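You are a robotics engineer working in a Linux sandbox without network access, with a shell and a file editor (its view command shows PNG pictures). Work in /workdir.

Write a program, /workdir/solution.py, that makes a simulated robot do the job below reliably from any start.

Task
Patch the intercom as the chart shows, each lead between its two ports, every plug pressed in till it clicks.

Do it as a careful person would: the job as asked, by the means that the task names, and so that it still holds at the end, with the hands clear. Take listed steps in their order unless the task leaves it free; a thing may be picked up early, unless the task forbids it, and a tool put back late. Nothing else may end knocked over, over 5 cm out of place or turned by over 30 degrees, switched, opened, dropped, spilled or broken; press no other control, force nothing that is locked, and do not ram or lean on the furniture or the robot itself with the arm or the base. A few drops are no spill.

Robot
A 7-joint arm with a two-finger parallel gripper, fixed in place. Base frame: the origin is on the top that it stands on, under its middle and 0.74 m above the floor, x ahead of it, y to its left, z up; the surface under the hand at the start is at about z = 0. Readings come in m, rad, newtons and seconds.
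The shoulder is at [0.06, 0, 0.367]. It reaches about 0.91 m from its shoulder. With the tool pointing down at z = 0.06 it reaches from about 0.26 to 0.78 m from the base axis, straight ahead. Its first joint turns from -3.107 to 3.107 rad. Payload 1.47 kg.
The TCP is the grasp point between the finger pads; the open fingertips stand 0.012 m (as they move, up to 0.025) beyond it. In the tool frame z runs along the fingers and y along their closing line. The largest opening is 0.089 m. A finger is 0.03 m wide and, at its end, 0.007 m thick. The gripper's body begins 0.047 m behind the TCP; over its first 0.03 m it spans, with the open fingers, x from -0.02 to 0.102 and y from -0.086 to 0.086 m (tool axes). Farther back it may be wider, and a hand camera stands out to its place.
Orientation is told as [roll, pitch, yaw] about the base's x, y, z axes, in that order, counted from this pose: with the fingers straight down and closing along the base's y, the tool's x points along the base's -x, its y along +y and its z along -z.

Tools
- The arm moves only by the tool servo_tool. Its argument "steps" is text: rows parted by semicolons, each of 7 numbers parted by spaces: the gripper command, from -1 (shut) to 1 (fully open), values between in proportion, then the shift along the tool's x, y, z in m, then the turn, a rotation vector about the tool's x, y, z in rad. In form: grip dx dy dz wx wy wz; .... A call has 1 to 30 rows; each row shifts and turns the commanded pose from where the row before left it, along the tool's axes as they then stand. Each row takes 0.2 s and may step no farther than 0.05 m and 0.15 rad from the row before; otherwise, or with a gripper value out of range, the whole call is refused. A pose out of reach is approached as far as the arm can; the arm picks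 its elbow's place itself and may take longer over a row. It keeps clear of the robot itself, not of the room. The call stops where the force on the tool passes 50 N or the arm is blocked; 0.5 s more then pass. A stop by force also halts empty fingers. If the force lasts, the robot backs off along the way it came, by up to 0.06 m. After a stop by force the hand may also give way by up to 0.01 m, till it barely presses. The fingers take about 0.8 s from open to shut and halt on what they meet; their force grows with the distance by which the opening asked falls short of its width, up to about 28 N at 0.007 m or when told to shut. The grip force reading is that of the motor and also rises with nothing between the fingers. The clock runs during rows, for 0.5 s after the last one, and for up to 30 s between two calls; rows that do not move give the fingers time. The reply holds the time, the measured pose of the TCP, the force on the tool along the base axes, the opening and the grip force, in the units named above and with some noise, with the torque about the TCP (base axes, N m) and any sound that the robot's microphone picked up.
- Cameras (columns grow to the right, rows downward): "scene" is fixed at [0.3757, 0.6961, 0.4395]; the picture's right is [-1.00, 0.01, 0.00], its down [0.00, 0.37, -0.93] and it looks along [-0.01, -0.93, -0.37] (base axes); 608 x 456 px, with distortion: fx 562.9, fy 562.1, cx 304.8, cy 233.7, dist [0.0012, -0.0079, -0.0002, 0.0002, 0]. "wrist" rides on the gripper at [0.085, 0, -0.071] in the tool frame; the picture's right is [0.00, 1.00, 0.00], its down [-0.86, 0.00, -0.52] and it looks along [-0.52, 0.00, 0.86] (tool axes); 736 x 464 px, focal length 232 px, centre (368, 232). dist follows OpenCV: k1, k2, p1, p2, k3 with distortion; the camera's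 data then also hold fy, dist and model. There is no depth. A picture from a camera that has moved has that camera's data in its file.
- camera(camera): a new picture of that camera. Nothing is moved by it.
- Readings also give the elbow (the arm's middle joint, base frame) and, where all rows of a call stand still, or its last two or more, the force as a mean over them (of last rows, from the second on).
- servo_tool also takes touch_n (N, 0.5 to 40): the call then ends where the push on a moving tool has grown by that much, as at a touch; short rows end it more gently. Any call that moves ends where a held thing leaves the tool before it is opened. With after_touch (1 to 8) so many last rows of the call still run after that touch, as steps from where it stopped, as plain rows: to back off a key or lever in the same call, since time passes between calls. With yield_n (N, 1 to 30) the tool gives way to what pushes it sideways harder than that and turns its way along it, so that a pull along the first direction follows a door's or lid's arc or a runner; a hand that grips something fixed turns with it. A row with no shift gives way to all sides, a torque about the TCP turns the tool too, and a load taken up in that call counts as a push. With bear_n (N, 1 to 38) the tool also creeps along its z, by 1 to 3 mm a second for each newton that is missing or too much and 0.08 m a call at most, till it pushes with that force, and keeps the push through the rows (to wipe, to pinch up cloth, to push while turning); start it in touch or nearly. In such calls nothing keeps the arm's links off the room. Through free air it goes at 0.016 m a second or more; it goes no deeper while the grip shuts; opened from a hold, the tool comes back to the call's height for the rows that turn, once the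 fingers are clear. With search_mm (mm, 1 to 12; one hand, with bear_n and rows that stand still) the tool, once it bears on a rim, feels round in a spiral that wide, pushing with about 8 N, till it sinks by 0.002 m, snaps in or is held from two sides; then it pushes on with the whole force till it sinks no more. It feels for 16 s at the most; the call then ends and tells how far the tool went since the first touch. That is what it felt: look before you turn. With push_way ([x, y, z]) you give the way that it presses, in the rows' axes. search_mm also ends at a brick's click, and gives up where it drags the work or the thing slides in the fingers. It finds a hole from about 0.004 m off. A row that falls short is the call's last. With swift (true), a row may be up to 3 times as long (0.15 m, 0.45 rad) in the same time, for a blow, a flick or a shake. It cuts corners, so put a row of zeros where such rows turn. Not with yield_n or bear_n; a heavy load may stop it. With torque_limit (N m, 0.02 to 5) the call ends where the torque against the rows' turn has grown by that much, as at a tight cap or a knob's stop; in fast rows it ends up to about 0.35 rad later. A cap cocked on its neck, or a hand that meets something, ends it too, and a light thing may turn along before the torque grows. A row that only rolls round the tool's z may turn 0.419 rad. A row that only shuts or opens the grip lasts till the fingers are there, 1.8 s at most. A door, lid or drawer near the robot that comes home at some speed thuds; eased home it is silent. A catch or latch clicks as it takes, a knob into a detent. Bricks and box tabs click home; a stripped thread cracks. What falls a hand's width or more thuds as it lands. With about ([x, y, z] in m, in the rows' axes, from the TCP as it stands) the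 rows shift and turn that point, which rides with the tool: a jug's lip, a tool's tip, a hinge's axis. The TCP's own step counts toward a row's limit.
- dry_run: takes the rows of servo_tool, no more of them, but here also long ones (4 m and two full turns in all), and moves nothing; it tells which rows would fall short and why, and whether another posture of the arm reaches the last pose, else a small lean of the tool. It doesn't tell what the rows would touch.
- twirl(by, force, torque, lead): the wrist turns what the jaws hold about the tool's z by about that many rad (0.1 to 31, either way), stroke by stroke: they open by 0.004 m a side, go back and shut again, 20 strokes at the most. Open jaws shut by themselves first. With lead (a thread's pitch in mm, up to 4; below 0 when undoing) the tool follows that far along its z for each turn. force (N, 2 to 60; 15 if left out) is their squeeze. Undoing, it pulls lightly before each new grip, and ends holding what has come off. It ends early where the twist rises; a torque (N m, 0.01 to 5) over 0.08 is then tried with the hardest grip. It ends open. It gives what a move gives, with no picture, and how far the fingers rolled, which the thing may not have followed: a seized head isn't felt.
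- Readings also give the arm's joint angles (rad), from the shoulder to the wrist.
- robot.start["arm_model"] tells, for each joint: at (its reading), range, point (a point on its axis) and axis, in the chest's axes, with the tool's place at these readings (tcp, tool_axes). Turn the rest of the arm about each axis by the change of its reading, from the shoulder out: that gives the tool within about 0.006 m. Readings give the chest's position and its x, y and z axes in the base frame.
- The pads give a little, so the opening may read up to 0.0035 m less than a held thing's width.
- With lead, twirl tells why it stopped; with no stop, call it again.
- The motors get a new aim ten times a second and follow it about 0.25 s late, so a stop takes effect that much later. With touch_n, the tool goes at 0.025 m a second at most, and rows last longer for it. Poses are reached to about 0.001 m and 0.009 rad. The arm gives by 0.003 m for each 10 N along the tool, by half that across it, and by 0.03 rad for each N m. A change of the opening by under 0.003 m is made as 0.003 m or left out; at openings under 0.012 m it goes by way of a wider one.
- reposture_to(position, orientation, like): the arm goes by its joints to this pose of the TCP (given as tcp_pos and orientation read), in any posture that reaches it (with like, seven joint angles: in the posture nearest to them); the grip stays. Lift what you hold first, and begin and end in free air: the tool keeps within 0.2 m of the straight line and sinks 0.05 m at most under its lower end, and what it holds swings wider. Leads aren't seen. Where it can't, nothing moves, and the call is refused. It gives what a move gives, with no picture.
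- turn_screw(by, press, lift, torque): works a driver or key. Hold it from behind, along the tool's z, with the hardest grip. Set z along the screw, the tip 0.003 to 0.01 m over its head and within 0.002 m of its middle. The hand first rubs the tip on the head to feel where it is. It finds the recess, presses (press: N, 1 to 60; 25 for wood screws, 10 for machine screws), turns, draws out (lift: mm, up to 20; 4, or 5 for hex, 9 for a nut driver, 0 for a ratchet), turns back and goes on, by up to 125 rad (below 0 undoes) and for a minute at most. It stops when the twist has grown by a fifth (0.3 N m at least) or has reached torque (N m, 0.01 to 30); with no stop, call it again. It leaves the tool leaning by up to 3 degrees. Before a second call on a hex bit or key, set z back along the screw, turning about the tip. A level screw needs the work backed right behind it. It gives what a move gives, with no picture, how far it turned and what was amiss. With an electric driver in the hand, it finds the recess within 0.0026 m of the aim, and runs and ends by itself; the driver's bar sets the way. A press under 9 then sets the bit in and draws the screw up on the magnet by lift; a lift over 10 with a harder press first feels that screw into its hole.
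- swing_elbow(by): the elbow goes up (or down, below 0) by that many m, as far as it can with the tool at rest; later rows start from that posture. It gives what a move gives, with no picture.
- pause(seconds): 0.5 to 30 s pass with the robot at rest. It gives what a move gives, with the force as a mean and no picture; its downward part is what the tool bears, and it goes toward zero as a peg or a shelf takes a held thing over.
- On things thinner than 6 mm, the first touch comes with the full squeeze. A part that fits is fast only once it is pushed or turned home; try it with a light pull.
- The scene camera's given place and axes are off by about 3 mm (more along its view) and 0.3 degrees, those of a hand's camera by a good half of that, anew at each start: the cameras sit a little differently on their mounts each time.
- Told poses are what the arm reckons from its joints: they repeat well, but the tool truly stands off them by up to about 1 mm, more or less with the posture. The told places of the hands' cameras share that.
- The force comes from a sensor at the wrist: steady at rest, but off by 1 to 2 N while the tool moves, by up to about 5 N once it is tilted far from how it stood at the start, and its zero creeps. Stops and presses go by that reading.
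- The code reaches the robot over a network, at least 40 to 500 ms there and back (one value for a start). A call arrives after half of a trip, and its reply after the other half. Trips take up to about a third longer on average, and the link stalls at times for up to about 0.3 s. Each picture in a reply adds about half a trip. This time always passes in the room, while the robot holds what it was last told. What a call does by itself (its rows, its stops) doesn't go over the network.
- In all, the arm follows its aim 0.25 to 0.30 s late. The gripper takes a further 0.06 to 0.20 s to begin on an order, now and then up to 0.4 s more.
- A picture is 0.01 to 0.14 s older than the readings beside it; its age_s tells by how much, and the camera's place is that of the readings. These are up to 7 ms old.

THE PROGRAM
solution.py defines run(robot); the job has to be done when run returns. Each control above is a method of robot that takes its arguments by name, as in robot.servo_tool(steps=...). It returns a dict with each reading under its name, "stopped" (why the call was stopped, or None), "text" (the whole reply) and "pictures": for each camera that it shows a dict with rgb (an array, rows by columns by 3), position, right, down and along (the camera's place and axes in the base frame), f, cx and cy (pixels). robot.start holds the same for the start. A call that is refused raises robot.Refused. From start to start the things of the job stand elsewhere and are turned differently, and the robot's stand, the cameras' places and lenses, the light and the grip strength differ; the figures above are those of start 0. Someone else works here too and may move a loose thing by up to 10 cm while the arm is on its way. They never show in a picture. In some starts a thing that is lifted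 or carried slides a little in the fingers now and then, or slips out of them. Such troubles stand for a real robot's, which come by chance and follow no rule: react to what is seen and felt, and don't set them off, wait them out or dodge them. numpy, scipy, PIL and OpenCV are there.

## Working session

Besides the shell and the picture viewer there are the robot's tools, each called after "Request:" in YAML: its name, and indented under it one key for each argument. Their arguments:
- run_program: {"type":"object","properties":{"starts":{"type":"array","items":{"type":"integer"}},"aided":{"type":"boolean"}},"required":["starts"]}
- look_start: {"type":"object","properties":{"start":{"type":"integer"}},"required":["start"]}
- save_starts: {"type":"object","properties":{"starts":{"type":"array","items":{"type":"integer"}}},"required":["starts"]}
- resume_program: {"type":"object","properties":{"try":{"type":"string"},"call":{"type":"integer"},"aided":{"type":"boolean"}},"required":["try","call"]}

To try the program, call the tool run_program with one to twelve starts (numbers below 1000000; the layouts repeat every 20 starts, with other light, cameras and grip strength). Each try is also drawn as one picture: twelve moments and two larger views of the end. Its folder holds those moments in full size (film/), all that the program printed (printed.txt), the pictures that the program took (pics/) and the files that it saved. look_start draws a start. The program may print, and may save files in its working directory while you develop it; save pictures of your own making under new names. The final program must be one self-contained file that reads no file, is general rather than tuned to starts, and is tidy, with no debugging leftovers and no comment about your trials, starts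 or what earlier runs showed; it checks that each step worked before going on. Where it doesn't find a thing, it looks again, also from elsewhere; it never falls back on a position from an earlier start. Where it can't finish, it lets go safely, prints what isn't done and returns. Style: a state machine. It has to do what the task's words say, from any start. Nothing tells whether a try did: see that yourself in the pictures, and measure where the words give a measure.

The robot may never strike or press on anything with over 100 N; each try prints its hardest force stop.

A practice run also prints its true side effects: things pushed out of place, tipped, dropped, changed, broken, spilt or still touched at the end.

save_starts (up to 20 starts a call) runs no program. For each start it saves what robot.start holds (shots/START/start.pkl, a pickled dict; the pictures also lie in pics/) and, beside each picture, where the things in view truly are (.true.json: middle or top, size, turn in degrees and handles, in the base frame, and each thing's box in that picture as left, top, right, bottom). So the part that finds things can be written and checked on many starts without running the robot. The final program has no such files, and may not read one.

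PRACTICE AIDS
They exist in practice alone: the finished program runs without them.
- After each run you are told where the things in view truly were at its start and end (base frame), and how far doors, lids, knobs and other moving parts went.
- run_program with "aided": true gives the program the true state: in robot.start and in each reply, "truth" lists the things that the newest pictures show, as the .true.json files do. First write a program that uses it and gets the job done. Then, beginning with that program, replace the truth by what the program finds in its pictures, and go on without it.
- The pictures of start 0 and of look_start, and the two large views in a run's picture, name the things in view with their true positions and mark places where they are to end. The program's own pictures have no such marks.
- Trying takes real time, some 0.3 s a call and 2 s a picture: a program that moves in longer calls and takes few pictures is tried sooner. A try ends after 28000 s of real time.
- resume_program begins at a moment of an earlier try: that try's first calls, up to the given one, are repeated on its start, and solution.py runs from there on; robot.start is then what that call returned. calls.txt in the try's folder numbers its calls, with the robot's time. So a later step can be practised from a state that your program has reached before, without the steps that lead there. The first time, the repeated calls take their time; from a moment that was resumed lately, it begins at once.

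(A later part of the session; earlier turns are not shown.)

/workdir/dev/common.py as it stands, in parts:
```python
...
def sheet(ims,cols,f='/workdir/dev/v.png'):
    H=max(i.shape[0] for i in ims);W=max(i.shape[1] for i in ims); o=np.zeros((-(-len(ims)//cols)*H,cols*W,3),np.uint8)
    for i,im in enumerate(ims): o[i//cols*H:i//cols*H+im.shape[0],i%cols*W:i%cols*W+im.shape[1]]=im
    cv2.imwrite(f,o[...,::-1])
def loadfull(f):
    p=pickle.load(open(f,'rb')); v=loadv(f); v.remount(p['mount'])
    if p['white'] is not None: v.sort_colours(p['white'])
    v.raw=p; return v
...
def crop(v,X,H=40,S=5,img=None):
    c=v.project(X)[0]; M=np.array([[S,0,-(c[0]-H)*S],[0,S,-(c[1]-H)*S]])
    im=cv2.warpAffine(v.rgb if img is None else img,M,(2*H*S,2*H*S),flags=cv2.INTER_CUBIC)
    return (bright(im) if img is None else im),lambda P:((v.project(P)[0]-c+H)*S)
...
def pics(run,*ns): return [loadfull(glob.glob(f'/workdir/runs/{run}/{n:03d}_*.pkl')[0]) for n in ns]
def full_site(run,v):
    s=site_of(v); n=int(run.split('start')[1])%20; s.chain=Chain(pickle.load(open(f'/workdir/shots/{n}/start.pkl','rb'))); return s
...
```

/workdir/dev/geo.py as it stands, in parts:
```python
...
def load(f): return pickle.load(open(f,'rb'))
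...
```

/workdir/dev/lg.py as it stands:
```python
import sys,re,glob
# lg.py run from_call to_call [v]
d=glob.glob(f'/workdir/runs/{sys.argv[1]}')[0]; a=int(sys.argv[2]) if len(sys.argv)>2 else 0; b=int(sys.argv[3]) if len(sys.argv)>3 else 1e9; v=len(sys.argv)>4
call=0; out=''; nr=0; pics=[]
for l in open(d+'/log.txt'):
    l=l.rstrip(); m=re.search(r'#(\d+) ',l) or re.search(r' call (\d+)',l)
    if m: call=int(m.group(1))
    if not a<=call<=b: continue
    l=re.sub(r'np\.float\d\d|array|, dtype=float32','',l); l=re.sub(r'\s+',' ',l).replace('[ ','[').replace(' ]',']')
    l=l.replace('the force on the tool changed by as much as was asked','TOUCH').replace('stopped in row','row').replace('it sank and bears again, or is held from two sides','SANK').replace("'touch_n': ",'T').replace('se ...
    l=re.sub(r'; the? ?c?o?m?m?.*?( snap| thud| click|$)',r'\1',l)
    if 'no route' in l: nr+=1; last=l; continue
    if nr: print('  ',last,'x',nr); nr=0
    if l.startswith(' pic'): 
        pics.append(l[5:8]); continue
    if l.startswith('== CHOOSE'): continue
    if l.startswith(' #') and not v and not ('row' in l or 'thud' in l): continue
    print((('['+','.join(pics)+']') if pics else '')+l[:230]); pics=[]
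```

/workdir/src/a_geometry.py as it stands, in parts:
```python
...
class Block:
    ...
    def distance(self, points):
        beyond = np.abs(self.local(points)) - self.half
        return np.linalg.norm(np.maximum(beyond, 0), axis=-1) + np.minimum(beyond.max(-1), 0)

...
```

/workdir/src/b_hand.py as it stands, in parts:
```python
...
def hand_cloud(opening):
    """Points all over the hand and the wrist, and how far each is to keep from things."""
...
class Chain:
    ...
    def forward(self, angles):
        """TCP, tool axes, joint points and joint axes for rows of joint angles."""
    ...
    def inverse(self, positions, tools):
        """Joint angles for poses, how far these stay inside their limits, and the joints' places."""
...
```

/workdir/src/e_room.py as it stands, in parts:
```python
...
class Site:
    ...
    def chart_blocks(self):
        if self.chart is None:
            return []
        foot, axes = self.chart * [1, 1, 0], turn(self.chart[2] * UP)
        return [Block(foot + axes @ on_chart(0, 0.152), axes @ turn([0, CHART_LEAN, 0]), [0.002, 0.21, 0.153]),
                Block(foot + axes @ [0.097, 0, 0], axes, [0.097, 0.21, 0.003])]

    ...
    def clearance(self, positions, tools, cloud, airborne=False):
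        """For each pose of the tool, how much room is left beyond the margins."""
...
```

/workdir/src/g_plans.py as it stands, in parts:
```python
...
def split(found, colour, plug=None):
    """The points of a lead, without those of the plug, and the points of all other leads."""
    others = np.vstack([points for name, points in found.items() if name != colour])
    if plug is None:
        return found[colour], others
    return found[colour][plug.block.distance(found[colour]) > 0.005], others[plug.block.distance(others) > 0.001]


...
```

```bash
cd /workdir; ls runs/015_start1 | head -30; ls runs/015_start1/film; python3 dev/lg.py 015_start1 30 110 v | head -120
```

```text
000_find_boxes_None.pkl
001_find_boxes_None.pkl
002_find_boxes_None.pkl
003_find_boxes_None.pkl
004_measure_boxes_None.pkl
005_measure_boxes_None.pkl
006_measure_boxes_None.pkl
007_measure_boxes_None.pkl
008_find_plug_blue.pkl
009_find_plug_blue.pkl
010_find_plug_blue.pkl
011_find_plug_yellow.pkl
012_find_plug_yellow.pkl
013_find_plug_yellow.pkl
014_find_plug_red.pkl
015_find_plug_red.pkl
016_find_plug_red.pkl
017_find_plug_green.pkl
018_find_plug_green.pkl
019_find_plug_green.pkl
020_grasp_green.pkl
021_find_plug_orange.pkl
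022_find_plug_orange.pkl
023_find_plug_orange.pkl
024_find_plug_orange.pkl
025_find_plug_orange.pkl
026_find_plug_orange.pkl
027_find_plug_orange.pkl
028_find_plug_orange.pkl
029_find_plug_orange.pkl
00_0s.png
01_28s.png
02_77s.png
03_108s.png
04_165s.png
05_242s.png
06_348s.png
07_435s.png
08_628s.png
09_780s.png
10_1025s.png
11_1108s.png
 #30 t77 n1 [0.181 0.101 0.059] F [-0.4 0.1 0.4] w 0.0 J3 -0.2 J7 -0.0
 #31 t79 n1 [0.181 0.101 0.059] F [-0.5 0.1 0.5] w 0.018 J3 -0.2 J7 -0.0
 #32 t82 n2 {T7} [0.188 0.108 0.122] F [-0.5 0.1 0.4] w 0.018 J3 -0.3 J7 0.1
 #33 t84 n1 [0.188 0.108 0.122] F [-0.1 -0.1 0.3] w 0.0299 J3 -0.3 J7 0.1
== FIND_PLUG yellow (0, 0) call 33 t 84 real 85
 #34 t87 n12 [0.398 0.324 0.174] F [-0.2 0. 0.6] w 0.0299 J3 -0.2 J7 -0.0
[011] #36 t89 n3 [0.389 0.317 0.123] F [-0.2 0. 0.4] w 0.0299 J3 -0.2 J7 -0.1
[012] #38 t93 n10 [0.273 0.539 0.124] F [0.1 0.1 0.3] w 0.0299 J3 -0.1 J7 0.4
[013] plug [0.339 0.508 0.007] nose [-0.9 -0.43 0.] x.up 0.0 err [0.5 1.1 0.] 0deg [5.9 6. 5.8] [5.5 5.6 5.1]
 plug [0.357 0.47 0.007] nose [-0.9 -0.43 0.] x.up 0.0 err [0.6 0.5 0.] 0deg [5.9 6. 5.9] [5.4 5.6 5.3]
 grasps 5 [(13.43, 1.13, 0.024, True), (19.16, 1.13, 0.03, True)]
 grasps 8 [(18.66, 1.0, 0.024, True), (19.43, 1.13, 0.024, True)]
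 shifting 162 [(1.06, False), (1.06, False)]
 shifting 162 [(1.02, False), (1.02, False)]
== MOVE_LEAD yellow (0, 0) call 39 t 93 real 97
 #40 t102 n24 [0.391 0.487 0.093] F [-0.2 0. 0.4] w 0.0299 J3 0.4 J7 -2.3
 #41 repost t103 n1 [0.391 0.487 0.09] F [0.3 -0.1 0.3] w 0.0299 J3 0.0 J7 -2.5
 #42 t108 n17 {T5} [0.392 0.487 0.026] F [-0.2 0.2 0.4] w 0.018 J3 0.1 J7 -2.5
 #43 t109 n1 [0.392 0.487 0.026] F [-0.2 0.1 0.6] w 0.0037 J3 0.1 J7 -2.5
 #44 t120 n11 {T7} [0.283 0.463 0.053] F [-0.3 -0.4 0.3] w 0.0037 J3 0.0 J7 -2.0
 #45 t122 n5 {T3} [0.283 0.464 0.034] F [-0.4 0.1 0.] w 0.0037 J3 0.0 J7 -2.0
 #46 t124 n1 [0.283 0.464 0.035] F [-0.3 0.1 0.4] w 0.0235 J3 0.0 J7 -2.0
 #47 t128 n2 {T7} [0.283 0.463 0.104] F [-0.1 0.2 -0.1] w 0.0235 J3 -0.0 J7 -2.0
 #48 t129 n1 [0.283 0.464 0.104] F [0.2 0.3 0.1] w 0.0296 J3 -0.0 J7 -2.0
== FIND_PLUG red (1, 0) call 48 t 129 real 147
 #49 t131 n7 [0.205 0.355 0.174] F [0.2 0.2 0.2] w 0.0296 J3 0.1 J7 -2.0
[014] #51 t133 n3 [0.222 0.356 0.123] F [-0.1 0.1 0.3] w 0.0296 J3 0.0 J7 -2.0
[015] #53 t137 n10 [0.157 0.598 0.123] F [-0.2 0.1 0.4] w 0.0296 J3 0.0 J7 -1.7
[016] plug [0.129 0.531 0.007] nose [-0.97 -0.25 0.] x.up 0.0 err [0.8 0.4 0.] 1deg [5.7 5.8 5.6] [5.3 5.4 4.9]
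 plug [0.137 0.49 0.007] nose [-0.95 -0.3 0.] x.up 0.0 err [0.1 0.4 0.] 1deg [5.6 5.7 5.7] [5.1 5.4 5.]
 grasps 19 [(4.17, 0.55, 0.024, True), (5.34, 0.7, 0.024, True)]
 grasps 20 [(8.37, 0.55, 0.024, True), (8.82, 0.7, 0.024, True)]
 shifting 200 [(1.02, False), (1.02, False)]
 shifting 200 [(1.17, False), (1.17, False)]
== MOVE_LEAD red (1, 0) call 54 t 137 real 158
 #55 t141 n4 [0.164 0.54 0.091] F [-0.5 0.3 0.4] w 0.0296 J3 0.1 J7 -1.9
 #56 t145 n17 {T5} [0.165 0.541 0.025] F [0.1 -0.1 0.] w 0.0177 J3 0.1 J7 -1.9
 #57 t147 n1 [0.165 0.541 0.025] F [-0.3 -0.1 0.6] w 0.0037 J3 0.1 J7 -1.9
 #58 t156 n10 {T7} [0.176 0.463 0.052] F [-0.4 0.2 0.6] w 0.0037 J3 0.0 J7 -1.8
 #59 t158 n5 {T3} [0.176 0.463 0.035] F [0. -0.1 1.7] w 0.0037 J3 0.0 J7 -1.8
 #60 t160 n1 [0.176 0.463 0.034] F [0.2 0. 0.4] w 0.0245 J3 0.0 J7 -1.8
 #61 t164 n2 {T7} [0.176 0.463 0.104] F [-0.5 -0.4 0.3] w 0.0245 J3 0.0 J7 -1.8
 #62 t165 n1 [0.176 0.463 0.104] F [-0.2 0. 0.4] w 0.0296 J3 0.0 J7 -1.8
== FIND_PLUG green (1, 3) call 62 t 165 real 195
 #63 t169 n16 [0.328 0.077 0.179] F [0. 0.2 0.9] w 0.0296 J3 -0.4 J7 -2.7
 #64 repost t171 n1 [0.329 0.077 0.181] F [-0.3 0.3 0.3] w 0.0296 J3 -0.0 J7 -2.9
[017] #66 t179 n30 [0.367 -0.076 0.142] F [-0.3 -0.1 0.5] w 0.0296 J3 0.2 J7 0.3
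 #67 t184 n22 [0.343 -0.195 0.115] F [-0.1 -0.3 0.4] w 0.0296 J3 0.0 J7 2.5
[018] #69 t192 n30 [0.392 -0.071 0.114] F [-0.1 -0.1 0.7] w 0.0296 J3 0.4 J7 -0.7
 #70 t196 n18 [0.397 0.003 0.114] F [-0.4 0.2 0.5] w 0.0296 J3 0.7 J7 -2.5
 #71 repost t198 n1 [0.397 0.004 0.114] F [-0.1 0.3 0.6] w 0.0296 J3 0.0 J7 -2.6
[019] plug [0.327 -0.081 0.007] nose [-0.85 -0.53 0.] x.up 0.0 err [-0.3 0.2 0.] 1deg [5.9 4.7 5.9] [4.6 3.4 4.8]
 plug [0.349 -0.117 0.007] nose [-0.84 -0.54 0.] x.up 0.0 err [-0.5 0.2 0.] 1deg [5.9 4.4 6.] [4.5 3.1 4.8]
 grasps 12 [(7.11, 0.7, 0.03, True), (8.12, 0.85, 0.03, True)]
 grasps 11 [(0.22, 0.85, 0.03, True), (0.35, 0.85, 0.024, True)]
== GRASP green (1, 3) call 72 t 198 real 223
 #73 t207 n30 [0.432 -0.08 0.094] F [-0.1 0.6 0.4] w 0.0296 J3 -0.8 J7 -1.6
 #74 t210 n13 [0.378 -0.099 0.086] F [-0.4 0. 0.7] w 0.0296 J3 -0.2 J7 -0.4
[020] shift [-0. -1.1]
 #76 t215 n17 {T5} [0.358 -0.111 0.03] F [0. 0.5 0.6] w 0.0296 J3 0.0 J7 -0.2
 #77 t217 n1 [0.358 -0.112 0.03] F [0. 0.5 0.4] w 0.016 J3 0.0 J7 -0.2
== STAND_UP green (1, 3) call 77 t 217 real 242
    no route [0.358 -0.111 0.029] [0.466 0.342 0.114] 3.14 x 20
== PUT_DOWN green (1, 3) call 77 t 217 real 259
    no route [0.358 -0.111 0.029] [0.442 -0.128 0.05] 1.57 x 10
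 #78 t242 n1 {T3} [0.358 -0.112 0.03] F [-0.2 0.3 1.] w 0.016 J3 0.0 J7 -0.2
 #79 t245 n1 [0.358 -0.112 0.03] F [-0.2 0.2 0.8] w 0.0241 J3 0.0 J7 -0.2
 #80 t248 n2 {T7} [0.357 -0.112 0.1] F [-0.4 0.5 0.5] w 0.0241 J3 0.0 J7 -0.3
 #81 t250 n1 [0.358 -0.112 0.099] F [-0.6 0.5 0.9] w 0.0299 J3 0.0 J7 -0.3
== FIND_PLUG orange (0, 1) call 81 t 250 real 294
    no route [0.358 -0.111 0.099] [0.209 0.439 0.221] -2.58 x 12
 #82 t261 n7 [0.357 -0.109 0.37] F [-0.1 0.2 0.6] w 0.0299 J3 -0.0 J7 -0.5
 #83 repost t265 n1 [0.129 -0.393 0.36] F [-0.4 0.6 0.9] w 0.0299 J3 0.0 J7 0.0
[021] #85 repost t268 n1 [0.366 -0.258 0.36] F [0. 0.2 0.9] w 0.0299 J3 -0.0 J7 0.0
[022] #87 repost t270 n1 [0.46 -0. 0.36] F [-0.1 0.6 0.9] w 0.0299 J3 0.0 J7 0.0
[023] #89 t277 n23 [0.245 0.573 0.117] F [0. -0.1 0.7] w 0.0299 J3 0.5 J7 1.5
 #90 repost t279 n1 [0.247 0.573 0.114] F [0.2 0.2 0.8] w 0.0299 J3 -0.0 J7 1.3
[024] #92 t282 n6 [0.115 0.62 0.081] F [0.6 0.6 0.9] w 0.0299 J3 -0.3 J7 1.9
 #93 repost t283 n1 [0.115 0.62 0.082] F [0.3 0.4 0.9] w 0.0299 J3 -0.0 J7 2.1
[025] no plug near [0.267 0.684 0.007] truth [(([0.105, 0.633, 0.007]), ([-0.96, -0.28, -0.])), (([0.117, 0.593, 0.007]), ([-0.96, -0.28, -0.]))]
 #95 repost t287 n1 [0.366 0.258 0.36] F [0.4 0.6 0.7] w 0.0299 J3 -0.0 J7 0.0
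[026] #97 t291 n11 [0.191 0.425 0.195] F [0.1 0.3 0.3] w 0.0299 J3 0.4 J7 0.6
 #98 repost t293 n1 [0.191 0.425 0.195] F [0. 0.7 0.4] w 0.0299 J3 0.1 J7 0.6
[027] #100 t296 n10 [0.086 0.65 0.194] F [0. 0.4 0.5] w 0.0299 J3 0.1 J7 0.9
[028] no plug near [0.173 0.578 0.088] truth [(([0.105, 0.633, 0.007]), ([-0.96, -0.28, -0.])), (([0.117, 0.593, 0.007]), ([-0.96, -0.28, -0.]))]
 #102 t300 n6 [0.016 0.53 0.163] F [0.5 0.6 0.9] w 0.0299 J3 -0.2 J7 1.8
 #103 repost t301 n1 [0.015 0.53 0.163] F [0.6 0.7 0.5] w 0.0299 J3 0.0 J7 1.9
[029] #105 t304 n9 [0.229 0.54 0.207] F [-0.2 0.6 0.7] w 0.0299 J3 0.3 J7 0.6
[030] no plug near [0.173 0.578 0.088] truth [(([0.105, 0.633, 0.007]), ([-0.96, -0.28, -0.])), (([0.117, 0.593, 0.007]), ([-0.96, -0.28, -0.]))]
 #107 repost t307 n1 [0.129 0.394 0.36] F [0.6 0.5 0.7] w 0.0299 J3 0.0 J7 -0.0
[031] #109 t311 n11 [0.248 0.494 0.114] F [0.3 0.5 0.7] w 0.0299 J3 -0.1 J7 -0.2
```

View /workdir/start0/pics/000_scene.png

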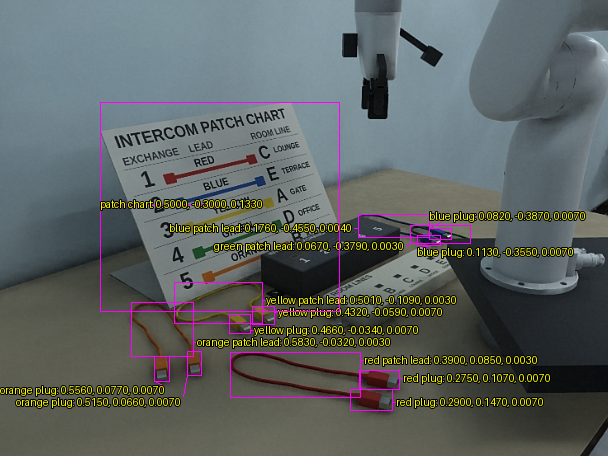

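```bash
cd /workdir; for r in 4 7 1 9; do echo "-- $r"; grep -h "held exp\|== STAND_UP\|== BRING\|== RELEASE" runs/015_start$r/log.txt | sed -e 's/np.float[0-9]*//g; s/array//g; s/  */ /g' | cut -c1-200 | grep -v "^==" | head -22; done; cat runs/016_start9/printed.txt | cut -c1-200 | head -50
```

```text
-- 4
 held exp [-10. 17.] 1.0 seen (([-11.1, 18.3]), (1.0), ([4.9, 4.3], dtype=float32)) true pv [-11.6 0. 17.7] sl 1.05 tiperr exp [ 0.7 -0.1 0.6] seen [-0.4 -0.1 2. ]
 held exp [-10. 17.] 0.02 seen (([-9.3, 14.9]), (0.02), ([5.2, 4.1], dtype=float32)) true pv [-11.5 -1. 16.1] sl 0.12 tiperr exp [-1.9 1.1 0.9] seen [-1.2 1.1 -1.2]
 held exp [-10. 17.] 1.0 seen (([-9.8, 18.4]), (1.0), ([5. , 4.3], dtype=float32)) true pv [ 3.5 0.5 24.1] sl -1.05 tiperr exp [42.8 -0.2 -0.7] seen [42.9 -0.2 0.7]
 held exp [-10. 17.] 0.05 seen (([-11.2, 19.6]), (0.05), ([4.9, 4. ], dtype=float32)) true pv [-11.8 -0.7 18.6] sl -0.00 tiperr exp [ 3.6 0.6 -1.4] seen [2.4 0.6 1.2]
 held exp [-10. 17.] 1.0 seen (([-13.2, 22. ]), (1.0), ([4.6, 2.8], dtype=float32)) true pv [-14.8 -0.4 22.1] sl 0.99 tiperr exp [ 4.9 -0.9 -5.2] seen [ 1.7 -0.9 -0.2]
 held exp [-13.2 22. ] 0.03 seen (([-17.8, 24.5]), (0.03), ([4.7, 2.4], dtype=float32)) true pv [-14.3 0.9 20.4] sl 0.08 tiperr exp [-0.5 -0.9 1.5] seen [-5.1 -0.9 4. ]
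 held exp [-17.8 24.5] 0.03 seen (([-19.9, 22.7]), (0.03), ([5. , 2.7], dtype=float32)) true pv [-14.6 0.3 15.5] sl 0.08 tiperr exp [-4.8 -0.2 8.9] seen [-7. -0.2 7.1]
 held exp [-19.9 22.7] 0.03 seen None true pv [-14.8 0.1 10.8] sl 0.10 tiperr exp [-7.5 -0.4 11.8] seen None
 held exp [-10. 17.] 0.55 seen (([-9.2, 16.3]), (0.55), ([5.4, 3.8], dtype=float32)) true pv [-8.7 -0.7 15.4] sl 0.56 tiperr exp [-1.6 0.9 1.7] seen [-0.8 0.9 1.1]
 held exp [-10. 17.] 0.06 seen (([-9.9, 18.3]), (0.06), ([5. , 4.3], dtype=float32)) true pv [-8.7 0.7 16.1] sl 0.11 tiperr exp [-3. -0.7 0.8] seen [-2.9 -0.7 2.2]
-- 7
 held exp [-10. 17.] 0.85 seen None true pv [-8.2 1.7 17.3] sl 0.85 tiperr exp [-1.8 -1.9 -0.3] seen None
 held exp [-10. 17.] 0.85 seen (([-7.6, 18.1]), (0.85), ([5.2, 4.6], dtype=float32)) true pv [-7. 2.4 17.2] sl 0.87 tiperr exp [-3.4 -2.1 0.2] seen [-1. -2.1 1.4]
 held exp [-7.6 18.1] 0.04 seen (([-9.5, 20.9]), (0.04), ([4.8, 3.9], dtype=float32)) true pv [-10.4 0.4 18.8] sl 0.07 tiperr exp [ 1.8 -0.4 -0.7] seen [-0.2 -0.4 2.1]
 held exp [-10. 17.] 1.0 seen (([-10.7, 22.1]), (1.0), ([4.7, 3.9], dtype=float32)) true pv [ 5.2 -0.5 25.6] sl -1.04 tiperr exp [41. 0.8 -2.3] seen [40.3 0.8 2.8]
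 held exp [-10.7 22.1] 0.02 seen (([-10.8, 22. ]), (0.02), ([5., 4.], dtype=float32)) true pv [-9.8 -1.6 20.7] sl 0.02 tiperr exp [-0.8 1.6 1.4] seen [-1. 1.6 1.3]
 held exp [-10. 17.] 0.7 seen (([-10.9, 20.8]), (0.7), ([5. , 3.4], dtype=float32)) true pv [-7.1 -0.7 17. ] sl 0.71 tiperr exp [-3.2 0.4 0.3] seen [-4.1 0.4 4. ]
 held exp [-10. 17.] 0.7 seen None true pv [-10.1 1.1 17.1] sl 0.70 tiperr exp [ 0.1 -1.1 -0.1] seen None
 held exp [-10. 17.] 0.7 seen (([-11.6, 17.7]), (0.7), ([5.2, 4.3], dtype=float32)) true pv [-13.1 0.2 16.7] sl 0.69 tiperr exp [ 3.3 -0.4 0.2] seen [ 1.7 -0.4 0.8]
 held exp [-10. 17.] 0.85 seen (([-10.9, 21.8]), (0.85), ([4.9, 2.9], dtype=float32)) true pv [ 2.9 0.1 25.7] sl -0.86 tiperr exp [36.8 0.2 -4. ] seen [36. 0.2 0.9]
-- 1
 held exp [-10. 17.] 0.85 seen (([-6.8, 15. ]), (0.85), ([5.5, 4.6], dtype=float32)) true pv [-9.1 0.3 17.4] sl 0.86 tiperr exp [-1.1 -0.2 -0.2] seen [ 2.1 -0.2 -2.2]
 held exp [-6.8 15. ] 0.01 seen (([-4.7, 14.3]), (0.01), ([5.1, 4.3], dtype=float32)) true pv [-10.3 0.2 17.2] sl 0.15 tiperr exp [-1.1 -0.3 -2.2] seen [ 1. -0.3 -2.9]
 held exp [-4.7 14.3] 0.01 seen (([-6.1, 15.3]), (0.01), ([4.8, 4. ], dtype=float32)) true pv [-9. -0.5 16.8] sl 0.13 tiperr exp [ 0.2 0.5 -2.5] seen [-1.1 0.5 -1.5]
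 held exp [-4.7 14.3] 0.01 seen (([-6.5, 15.6]), (0.01), ([4.8, 3.9], dtype=float32)) true pv [-9.5 0.1 16.5] sl 0.15 tiperr exp [ 0.3 -0.2 -2.2] seen [-1.4 -0.2 -1. ]
 held exp [-10. 17.] 0.7 seen (([-8.8, 14.5]), (0.7), ([5.5, 4.9], dtype=float32)) true pv [ 1.6 0.2 20.7] sl -0.77 tiperr exp [32.5 -0.6 1.8] seen [33.7 -0.6 -0.7]
 held exp [-10. 17.] 0.7 seen (([-9.5, 15.3]), (0.7), ([5.3, 4.7], dtype=float32)) true pv [-0.2 -0. 20.4] sl -0.69 tiperr exp [32.5 0.1 0.3] seen [33. 0.1 -1.4]
 held exp [-10. 17.] 0.02 seen (([-10.8, 18.1]), (0.02), ([4.9, 4.1], dtype=float32)) true pv [-9.8 0.1 16.9] sl -0.03 tiperr exp [1.7 0.1 0.3] seen [1. 0.1 1.4]
 held exp [-10. 17.] 0.85 seen (([-7.1, 15.3]), (0.85), ([5.4, 4.8], dtype=float32)) true pv [-8.2 0.1 16. ] sl 0.83 tiperr exp [-1.3 -0. 0.5] seen [ 1.5 -0. -1.2]
-- 9
 held exp [-10. 17.] 0.7 seen (([-10.7, 17. ]), (0.7), ([5.2, 4.2], dtype=float32)) true pv [-10. 0.1 16.2] sl 0.71 tiperr exp [-0.3 -0.3 1. ] seen [-1. -0.3 1. ]
 held exp [-10. 17.] 0.7 seen (([-11.4, 18.8]), (0.7), ([5.1, 4.2], dtype=float32)) true pv [ 0.8 0.9 20.1] sl -0.71 tiperr exp [32. -0.8 1.1] seen [30.6 -0.8 2.9]
 held exp [-11.4 18.8] 0.04 seen (([-15.2, 22.4]), (0.04), ([4.7, 3.3], dtype=float32)) true pv [-9.5 0.6 16.6] sl -0.01 tiperr exp [-0.2 -0.7 2.3] seen [-4. -0.7 6. ]
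 held exp [-15.2 22.4] 0.04 seen (([-17.2, 23. ]), (0.04), ([4.9, 3.5], dtype=float32)) true pv [-9.4 0.5 16.2] sl -0.03 tiperr exp [-3.5 -0.6 6.4] seen [-5.4 -0.6 6.9]
 held exp [-17.2 23. ] 0.04 seen (([-17.8, 20.2]), (0.04), ([5.2, 4.3], dtype=float32)) true pv [-10.6 -0.4 13.4] sl 0.03 tiperr exp [-6.1 0.4 9.7] seen [-6.7 0.4 6.9]
 held exp [-17.8 20.2] 0.04 seen (([-17.8, 19.2]), (0.04), ([5.2, 4.1], dtype=float32)) true pv [-11. 0.3 12.4] sl 0.02 tiperr exp [-6.1 -0.3 7.8] seen [-6.2 -0.3 6.8]
 held exp [-10. 17.] 0.7 seen (([-13.8, 17.5]), (0.7), ([5. , 4.1], dtype=float32)) true pv [-10.7 0.2 15. ] sl 0.72 tiperr exp [0.2 0. 2.4] seen [-3.5 0. 2.8]
 held exp [-13.8 17.5] 0.21 seen (([-14.8, 17.4]), (0.21), ([5.3, 4.1], dtype=float32)) true pv [-12.1 0.1 13.8] sl 0.35 tiperr exp [-6.2 0. 4.6] seen [-7.3 0. 4.5]
 held exp [-13.8 17.5] 0.21 seen (([-12.8, 11. ]), (0.21), ([5.8, 4.9], dtype=float32)) true pv [-12.9 -0.1 10.5] sl 0.30 tiperr exp [-3.9 0.2 7.4] seen [-3. 0.2 1. ]
 held exp [-10. 17.] 0.7 seen (([-11.3, 18.9]), (0.7), ([5.1, 4.2], dtype=float32)) true pv [-10.2 0.4 17.1] sl 0.73 tiperr exp [-0.7 -0.3 0.6] seen [-2.1 -0.3 2.5]
 held exp [-11.3 18.9] 0.06 seen (([-12.5, 20.8]), (0.06), ([4.9, 4. ], dtype=float32)) true pv [-9.5 -0.4 16.9] sl 0.09 tiperr exp [-2.9 0.3 2. ] seen [-4.1 0.3 3.9]
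 held exp [-12.5 20.8] 0.06 seen (([-13.1, 21.7]), (0.06), ([5. , 4.3], dtype=float32)) true pv [-9.2 0.1 16.1] sl 0.08 tiperr exp [-3.9 -0.2 4.7] seen [-4.5 -0.2 5.6]
 held exp [-12.5 20.8] 0.06 seen (([-13.3, 20.5]), (0.06), ([5.1, 4.3], dtype=float32)) true pv [-9.7 -0.1 15.9] sl 0.08 tiperr exp [-3.6 0.1 4.9] seen [-4.4 0.1 4.6]
 held exp [-12.5 20.8] 0.06 seen (([-13.1, 21.1]), (0.06), ([5. , 4.3], dtype=float32)) true pv [-9.7 -0.3 15.9] sl 0.09 tiperr exp [-3.9 0.3 4.9] seen [-4.5 0.3 5.1]
[ 0.202 -0.201  0.081] 3 [ 0.2155 -0.2003  0.1056] 23.8
-0.6:-0(-0,0) -1.4:1(1,-0) -1.9:2(0,-0) -2.2:3(1,-1) -3.4:4(-0,0) -3.8:6(1,-0) -5.9:4(2,-0) -6.4:5(1,0) -6.2:7(1,0) -6.7:9(0,0) -7.3:10(0,1) -7.8:13(0,1) -8.4:17(-1,1) -11.2:7(0,0)snap | plug [ 0.201 
-11.1:4(1,0) -11.1:-0(2,-0) -11.1:-4(0,-0) -11.1:-8(1,-0) -10.4:-9(1,0) -9.7:-9(1,-0) -8.6:-9(1,-0) -6.2:-2(0,0) -5.0:-3(0,0) -2.7:1(-0,0)pop | plug [ 0.201 -0.2    0.051] 2 hand [-0.0128 -0.0003 -0.0
-3.5:6(-5,1) -4.0:7(-6,1) -5.8:5(-5,0) -5.9:6(-5,1) -6.5:8(-6,1) -7.0:12(-7,1) -7.2:13(-7,1) -7.9:16(-6,1) -8.1:17(-6,1) -8.4:20(-6,1) -8.8:24(-6,2) -9.2:24(-7,2) -10.1:27(-8,2) -10.4:28(-8,2) -13.8:2
-13.7:14(-6,1) -13.7:6(-4,0) -13.5:-2(-3,-1) -13.2:-8(-2,-2) -10.8:-9(-3,-1) -7.1:-3(-4,-1) -5.3:-3(-4,-0) -2.7:0(-5,0)pop | plug [ 0.201 -0.2    0.052] 3 hand [-0.0142 -0.0005 -0.0239]
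2.4:0(-0,0) 0.9:0(-0,0) -0.7:0(-0,0) -0.8:4(-1,1) -0.9:11(-1,1) -1.0:15(-2,1) -0.9:22(-2,2) -1.5:24(-2,2) -1.8:27(-0,2) -3.2:28(1,2) -4.1:28(2,2) -8.0:21(2,1) -8.2:27(1,2) -8.9:28(2,1) | plug [ 0.218 
```

```bash
cd /workdir; cat dev/exp11.py; tail -5 runs/015_start1/calls.txt | cut -c1-300; ls runs/015_start1 | grep -v "pkl\|\.st"; python3 - <<'E'
import pickle
p=pickle.load(open('/workdir/runs/015_start1/020_grasp_green.pkl','rb'))
print(p['read'].keys()); print(p['read']['text'][:600])
for t in p['truth'][:12]: print(t)
s=pickle.load(open('/workdir/shots/1/start.pkl','rb')); print(s['arm_model']['range'])
E
```

```text
def run(robot):
    a=Arm(robot); a.grip=-1
    def held():
        r=robot.camera(camera='wrist'); t=min([t for t in r['truth'] if 'plug' in t['name']],key=lambda t:np.linalg.norm(np.array(t['centre'])-a.position))
        return np.array(t['centre']),t
    c,t=held(); P=np.array([0.2,-0.2,0.03]); print(c,t['tilt'],a.position,a.reply['finger_force'])
    def probe(dz,n,limit=34):
        out=[]
        for i in range(n):
            g=(a.aim[0]+dz*UP,a.aim[1]); a.follow([g,g,g]); a.aim=g
            out.append(f"{(a.position[2]-z0)*1000:.1f}:{a.force[2]:.0f}({a.force[0]:.0f},{a.force[1]:.0f}){a.reply.get('heard') or ''}")
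            if a.reply.get('heard') or abs(a.force[2])>limit: break
        c,t=held(); print(' '.join(out),'| plug',c,t['tilt'],'hand',(c-a.position).round(4))
    a.shift((P-c)*[1,1,0]); a.shift((P[2]+0.0245+0.0-c[2])*UP,step=.004); z0=a.position[2]; home=a.aim
    probe(-0.001,26); probe(0.001,18); a.follow([home])
    a.shift([0,0,-.004],step=.002); a.shift([0.003,0,0],step=.002); probe(-0.001,22); probe(0.002,9); a.follow([home])
    a.shift([0,0,.003]); a.shift([0.014,0,0]); probe(-0.0015,14,40)
378 1102.3 s servo_tool
379 1103.6 s servo_tool
380 1104.9 s servo_tool
381 1106.2 s servo_tool
382 1107.6 s servo_tool
calls.txt
film
film.png
log.txt
pics
printed.txt
solution.py
dict_keys(['stopped', 'text', 'time', 'tcp_pos', 'orientation', 'wrist_force', 'torque', 'gripper_width', 'finger_force', 'joint angles', 'elbow', "joints allow a turn about the tool's z of", 'chest position', 'chest axes'])
time: 210.4
tcp_pos: [0.3779, -0.0993, 0.0855]
orientation: [-0.012, 0.723, 0.564]
wrist_force: [-0.4, 0.0, 0.7]
torque: [-0.01, -0.15, 0.02]
gripper_width: 0.0296
finger_force: 0.0
joint angles: [0.152, 1.016, -0.22, 1.609, 2.922, -1.152, -0.438]
elbow: [0.3351, 0.0301, 0.4778]
joints allow a turn about the tool's z of: [3.491, -3.316]
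chest position: [-0.0, 0.0, 0.3671]
chest axes: [[1.0, -0.0001, 0.0], [0.0001, 1.0, 0.0], [0.0, 0.0, 1.0]]
{'name': 'red patch lead', 'centre': [0.245, 0.497, 0.012], 'corners': [[0.155, 0.482, 0.007], [0.159, 0.464, 0.02], [0.319, 0.5, 0.01], [0.313, 0.533, 0.006]], 'top_z': 0.021}
{'name': 'red plug', 'centre': [0.136, 0.462, 0.021], 'size': [0.016, 0.014, 0.049], 'yaw': 95.0, 'tilt': 92, 'foot_top_z': [0.012, 0.03]}
{'name': 'red plug', 'centre': [0.135, 0.471, 0.007], 'size': [0.016, 0.014, 0.049], 'yaw': 121.0, 'tilt': 90, 'foot_top_z': [0.0, 0.014]}
{'name': 'blue patch lead', 'centre': [0.262, 0.087, 0.004], 'corners': [[0.167, 0.118, 0.007], [0.327, 0.05, 0.002], [0.335, 0.083, 0.002], [0.171, 0.122, 0.007]], 'top_z': 0.007}
{'name': 'blue plug', 'centre': [0.15, 0.105, 0.007], 'size': [0.016, 0.014, 0.049], 'yaw': -52.0, 'tilt': 90, 'foot_top_z': [0.0, 0.014]}
{'name': 'blue plug', 'centre': [0.175, 0.072, 0.007], 'size': [0.016, 0.014, 0.049], 'yaw': -52.0, 'tilt': 90, 'foot_top_z': [0.0, 0.014]}
{'name': 'yellow patch lead', 'centre': [0.366, 0.461, 0.017], 'corners': [[0.27, 0.466, 0.008], [0.445, 0.44, 0.031], [0.445, 0.44, 0.026], [0.288, 0.503, 0.008]], 'top_z': 0.048}
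{'name': 'yellow plug', 'centre': [0.266, 0.51, 0.008], 'size': [0.016, 0.014, 0.049], 'yaw': -20.0, 'tilt': 91, 'foot_top_z': [0.0, 0.017]}
{'name': 'yellow plug', 'centre': [0.247, 0.467, 0.008], 'size': [0.016, 0.014, 0.049], 'yaw': 176.0, 'tilt': 89, 'foot_top_z': [0.0, 0.016]}
{'name': 'green patch lead', 'centre': [0.447, -0.082, 0.003], 'corners': [[0.348, -0.072, 0.007], [0.367, -0.106, 0.007], [0.524, -0.101, 0.002], [0.524, -0.07, 0.002]], 'top_z': 0.007}
{'name': 'green plug', 'centre': [0.327, -0.082, 0.007], 'size': [0.016, 0.014, 0.049], 'yaw': -63.0, 'tilt': 90, 'foot_top_z': [0.0, 0.014]}
{'name': 'green plug', 'centre': [0.348, -0.118, 0.007], 'size': [0.016, 0.014, 0.049], 'yaw': -59.0, 'tilt': 90, 'foot_top_z': [0.0, 0.014]}
[[-3.05433, 3.05433], [-2.02458, 2.05949], [-3.05433, 3.05433], [-0.05236, 3.15905], [-3.05433, 3.05433], [-1.65806, 3.10669], [-3.05433, 3.05433]]
```

```bash
cd /workdir/dev; cat > t_ch2.py <<'E'
from common import *
for run in ('015_start1','015_start4','015_start7','015_start9'):
    last=None
    for f in sorted(glob.glob(f'/workdir/runs/{run}/[0-9][0-9][0-9]_*.pkl')):
        p=pickle.load(open(f,'rb'))
        for t in p['truth'] or []:
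            if 'chart' in t['name']:
                k=(t['centre'],t.get('yaw'))
                if k!=last: print(run,f.split('/')[-1],p['read']['time'],k,p['chart'])
                last=k
v=pics('015_start1',20)[0]; site=full_site('015_start1',v)
q=np.array([v.raw['read']['joint angles']]); tcp,tool,pts,ax=site.chain.forward(q)
print(pts[0], site.chart_blocks()[0].distance(pts[0]))
print(site.clearance(tcp,tool,hand_cloud(0.03)))
q,room,pts=site.chain.inverse(tcp,tool); print(q,room,pts[0],site.chart_blocks()[0].distance(pts[0]))
print(site.chain.points, site.chain.axes, site.chain.tcp)
E
python3 t_ch2.py
```

```text
015_start1 001_find_boxes_None.pkl 7.7 ([0.567, 0.161, 0.133], -92.0) None
015_start1 020_grasp_green.pkl 210.4 ([0.583, 0.153, 0.133], -88.0) [ 0.472  0.166 -0.035]
015_start1 023_find_plug_orange.pkl 270.3 ([0.597, 0.152, 0.133], -85.0) [ 0.472  0.166 -0.035]
015_start4 001_find_boxes_None.pkl 7.3 ([0.602, -0.238, 0.133], -86.0) None
015_start7 001_find_boxes_None.pkl 6.1 ([0.611, -0.183, 0.133], -90.0) None
015_start9 001_find_boxes_None.pkl 7.6 ([0.521, -0.177, 0.133], -80.0) None
[[ 0.06   0.     0.367]
 [ 0.06   0.     0.367]
 [ 0.306  0.038  0.521]
 [ 0.335  0.031  0.478]
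 [ 0.576 -0.009  0.226]
 [ 0.576 -0.009  0.226]
 [ 0.461 -0.044  0.198]] [0.533 0.533 0.404 0.354 0.016 0.016 0.1  ]
[0.028]
[[-0.055  0.498  0.     2.22  -0.46   1.088  2.876]] [0.179] [[ 0.06   0.     0.367]
 [ 0.06   0.     0.367]
 [ 0.2   -0.008  0.624]
 [ 0.246 -0.01   0.599]
 [ 0.457 -0.022  0.319]
 [ 0.457 -0.022  0.319]
 [ 0.461 -0.044  0.198]] [0.533 0.533 0.55  0.499 0.165 0.165 0.1  ]
[[ 0.06   0.     0.367]
 [ 0.06   0.     0.367]
 [ 0.052 -0.173  0.603]
 [ 0.101 -0.16   0.615]
 [ 0.399  0.014  0.547]
 [ 0.399  0.014  0.547]
 [ 0.459  0.06   0.45 ]] [[ 0.     0.     1.   ]
 [-0.999  0.048  0.   ]
 [-0.028 -0.59   0.807]
 [-0.323  0.769  0.551]
 [ 0.733  0.571 -0.368]
 [-0.615  0.789  0.   ]
 [-0.    -0.    -1.   ]] [0.459 0.06  0.3  ]
```

View /workdir/runs/015_start1/film/05_242s.png

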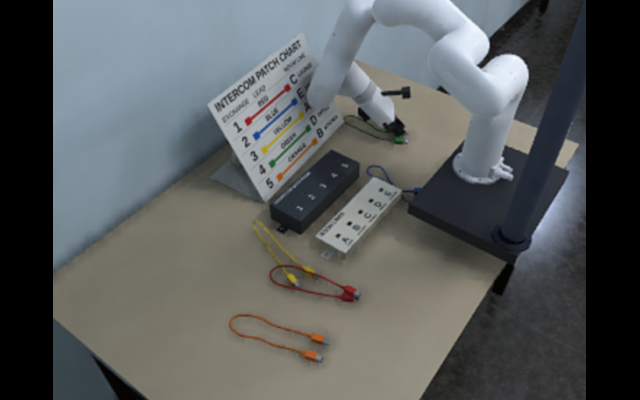

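```bash
cd /workdir/dev; cat > t_ih.py <<'E'
from common import *
ims=[]
for run,pat in (('015_start7','stand_up_green'),('015_start7','bring'),('015_start9','bring'),('015_start4','bring')):
    for f in sorted(glob.glob(f'/workdir/runs/{run}/*_{pat}*.pkl'))[:3]:
        v=loadfull(f); c=v.raw['colour']; X=v.tcp+v.tool@[-.005,0,.025]
        im,pr=crop(v,X,40,3); m,_=crop(v,X,40,3,(v.colour[c][...,None]*np.ones(3)*255).astype(np.uint8))
        cv2.putText(m,f.split('/')[-1][:3]+c,(2,14),0,.5,(255,255,0)); ims.append(np.hstack([im,m]))
sheet(ims,3)
E
python3 t_ih.py
```

```text
(no output)
```

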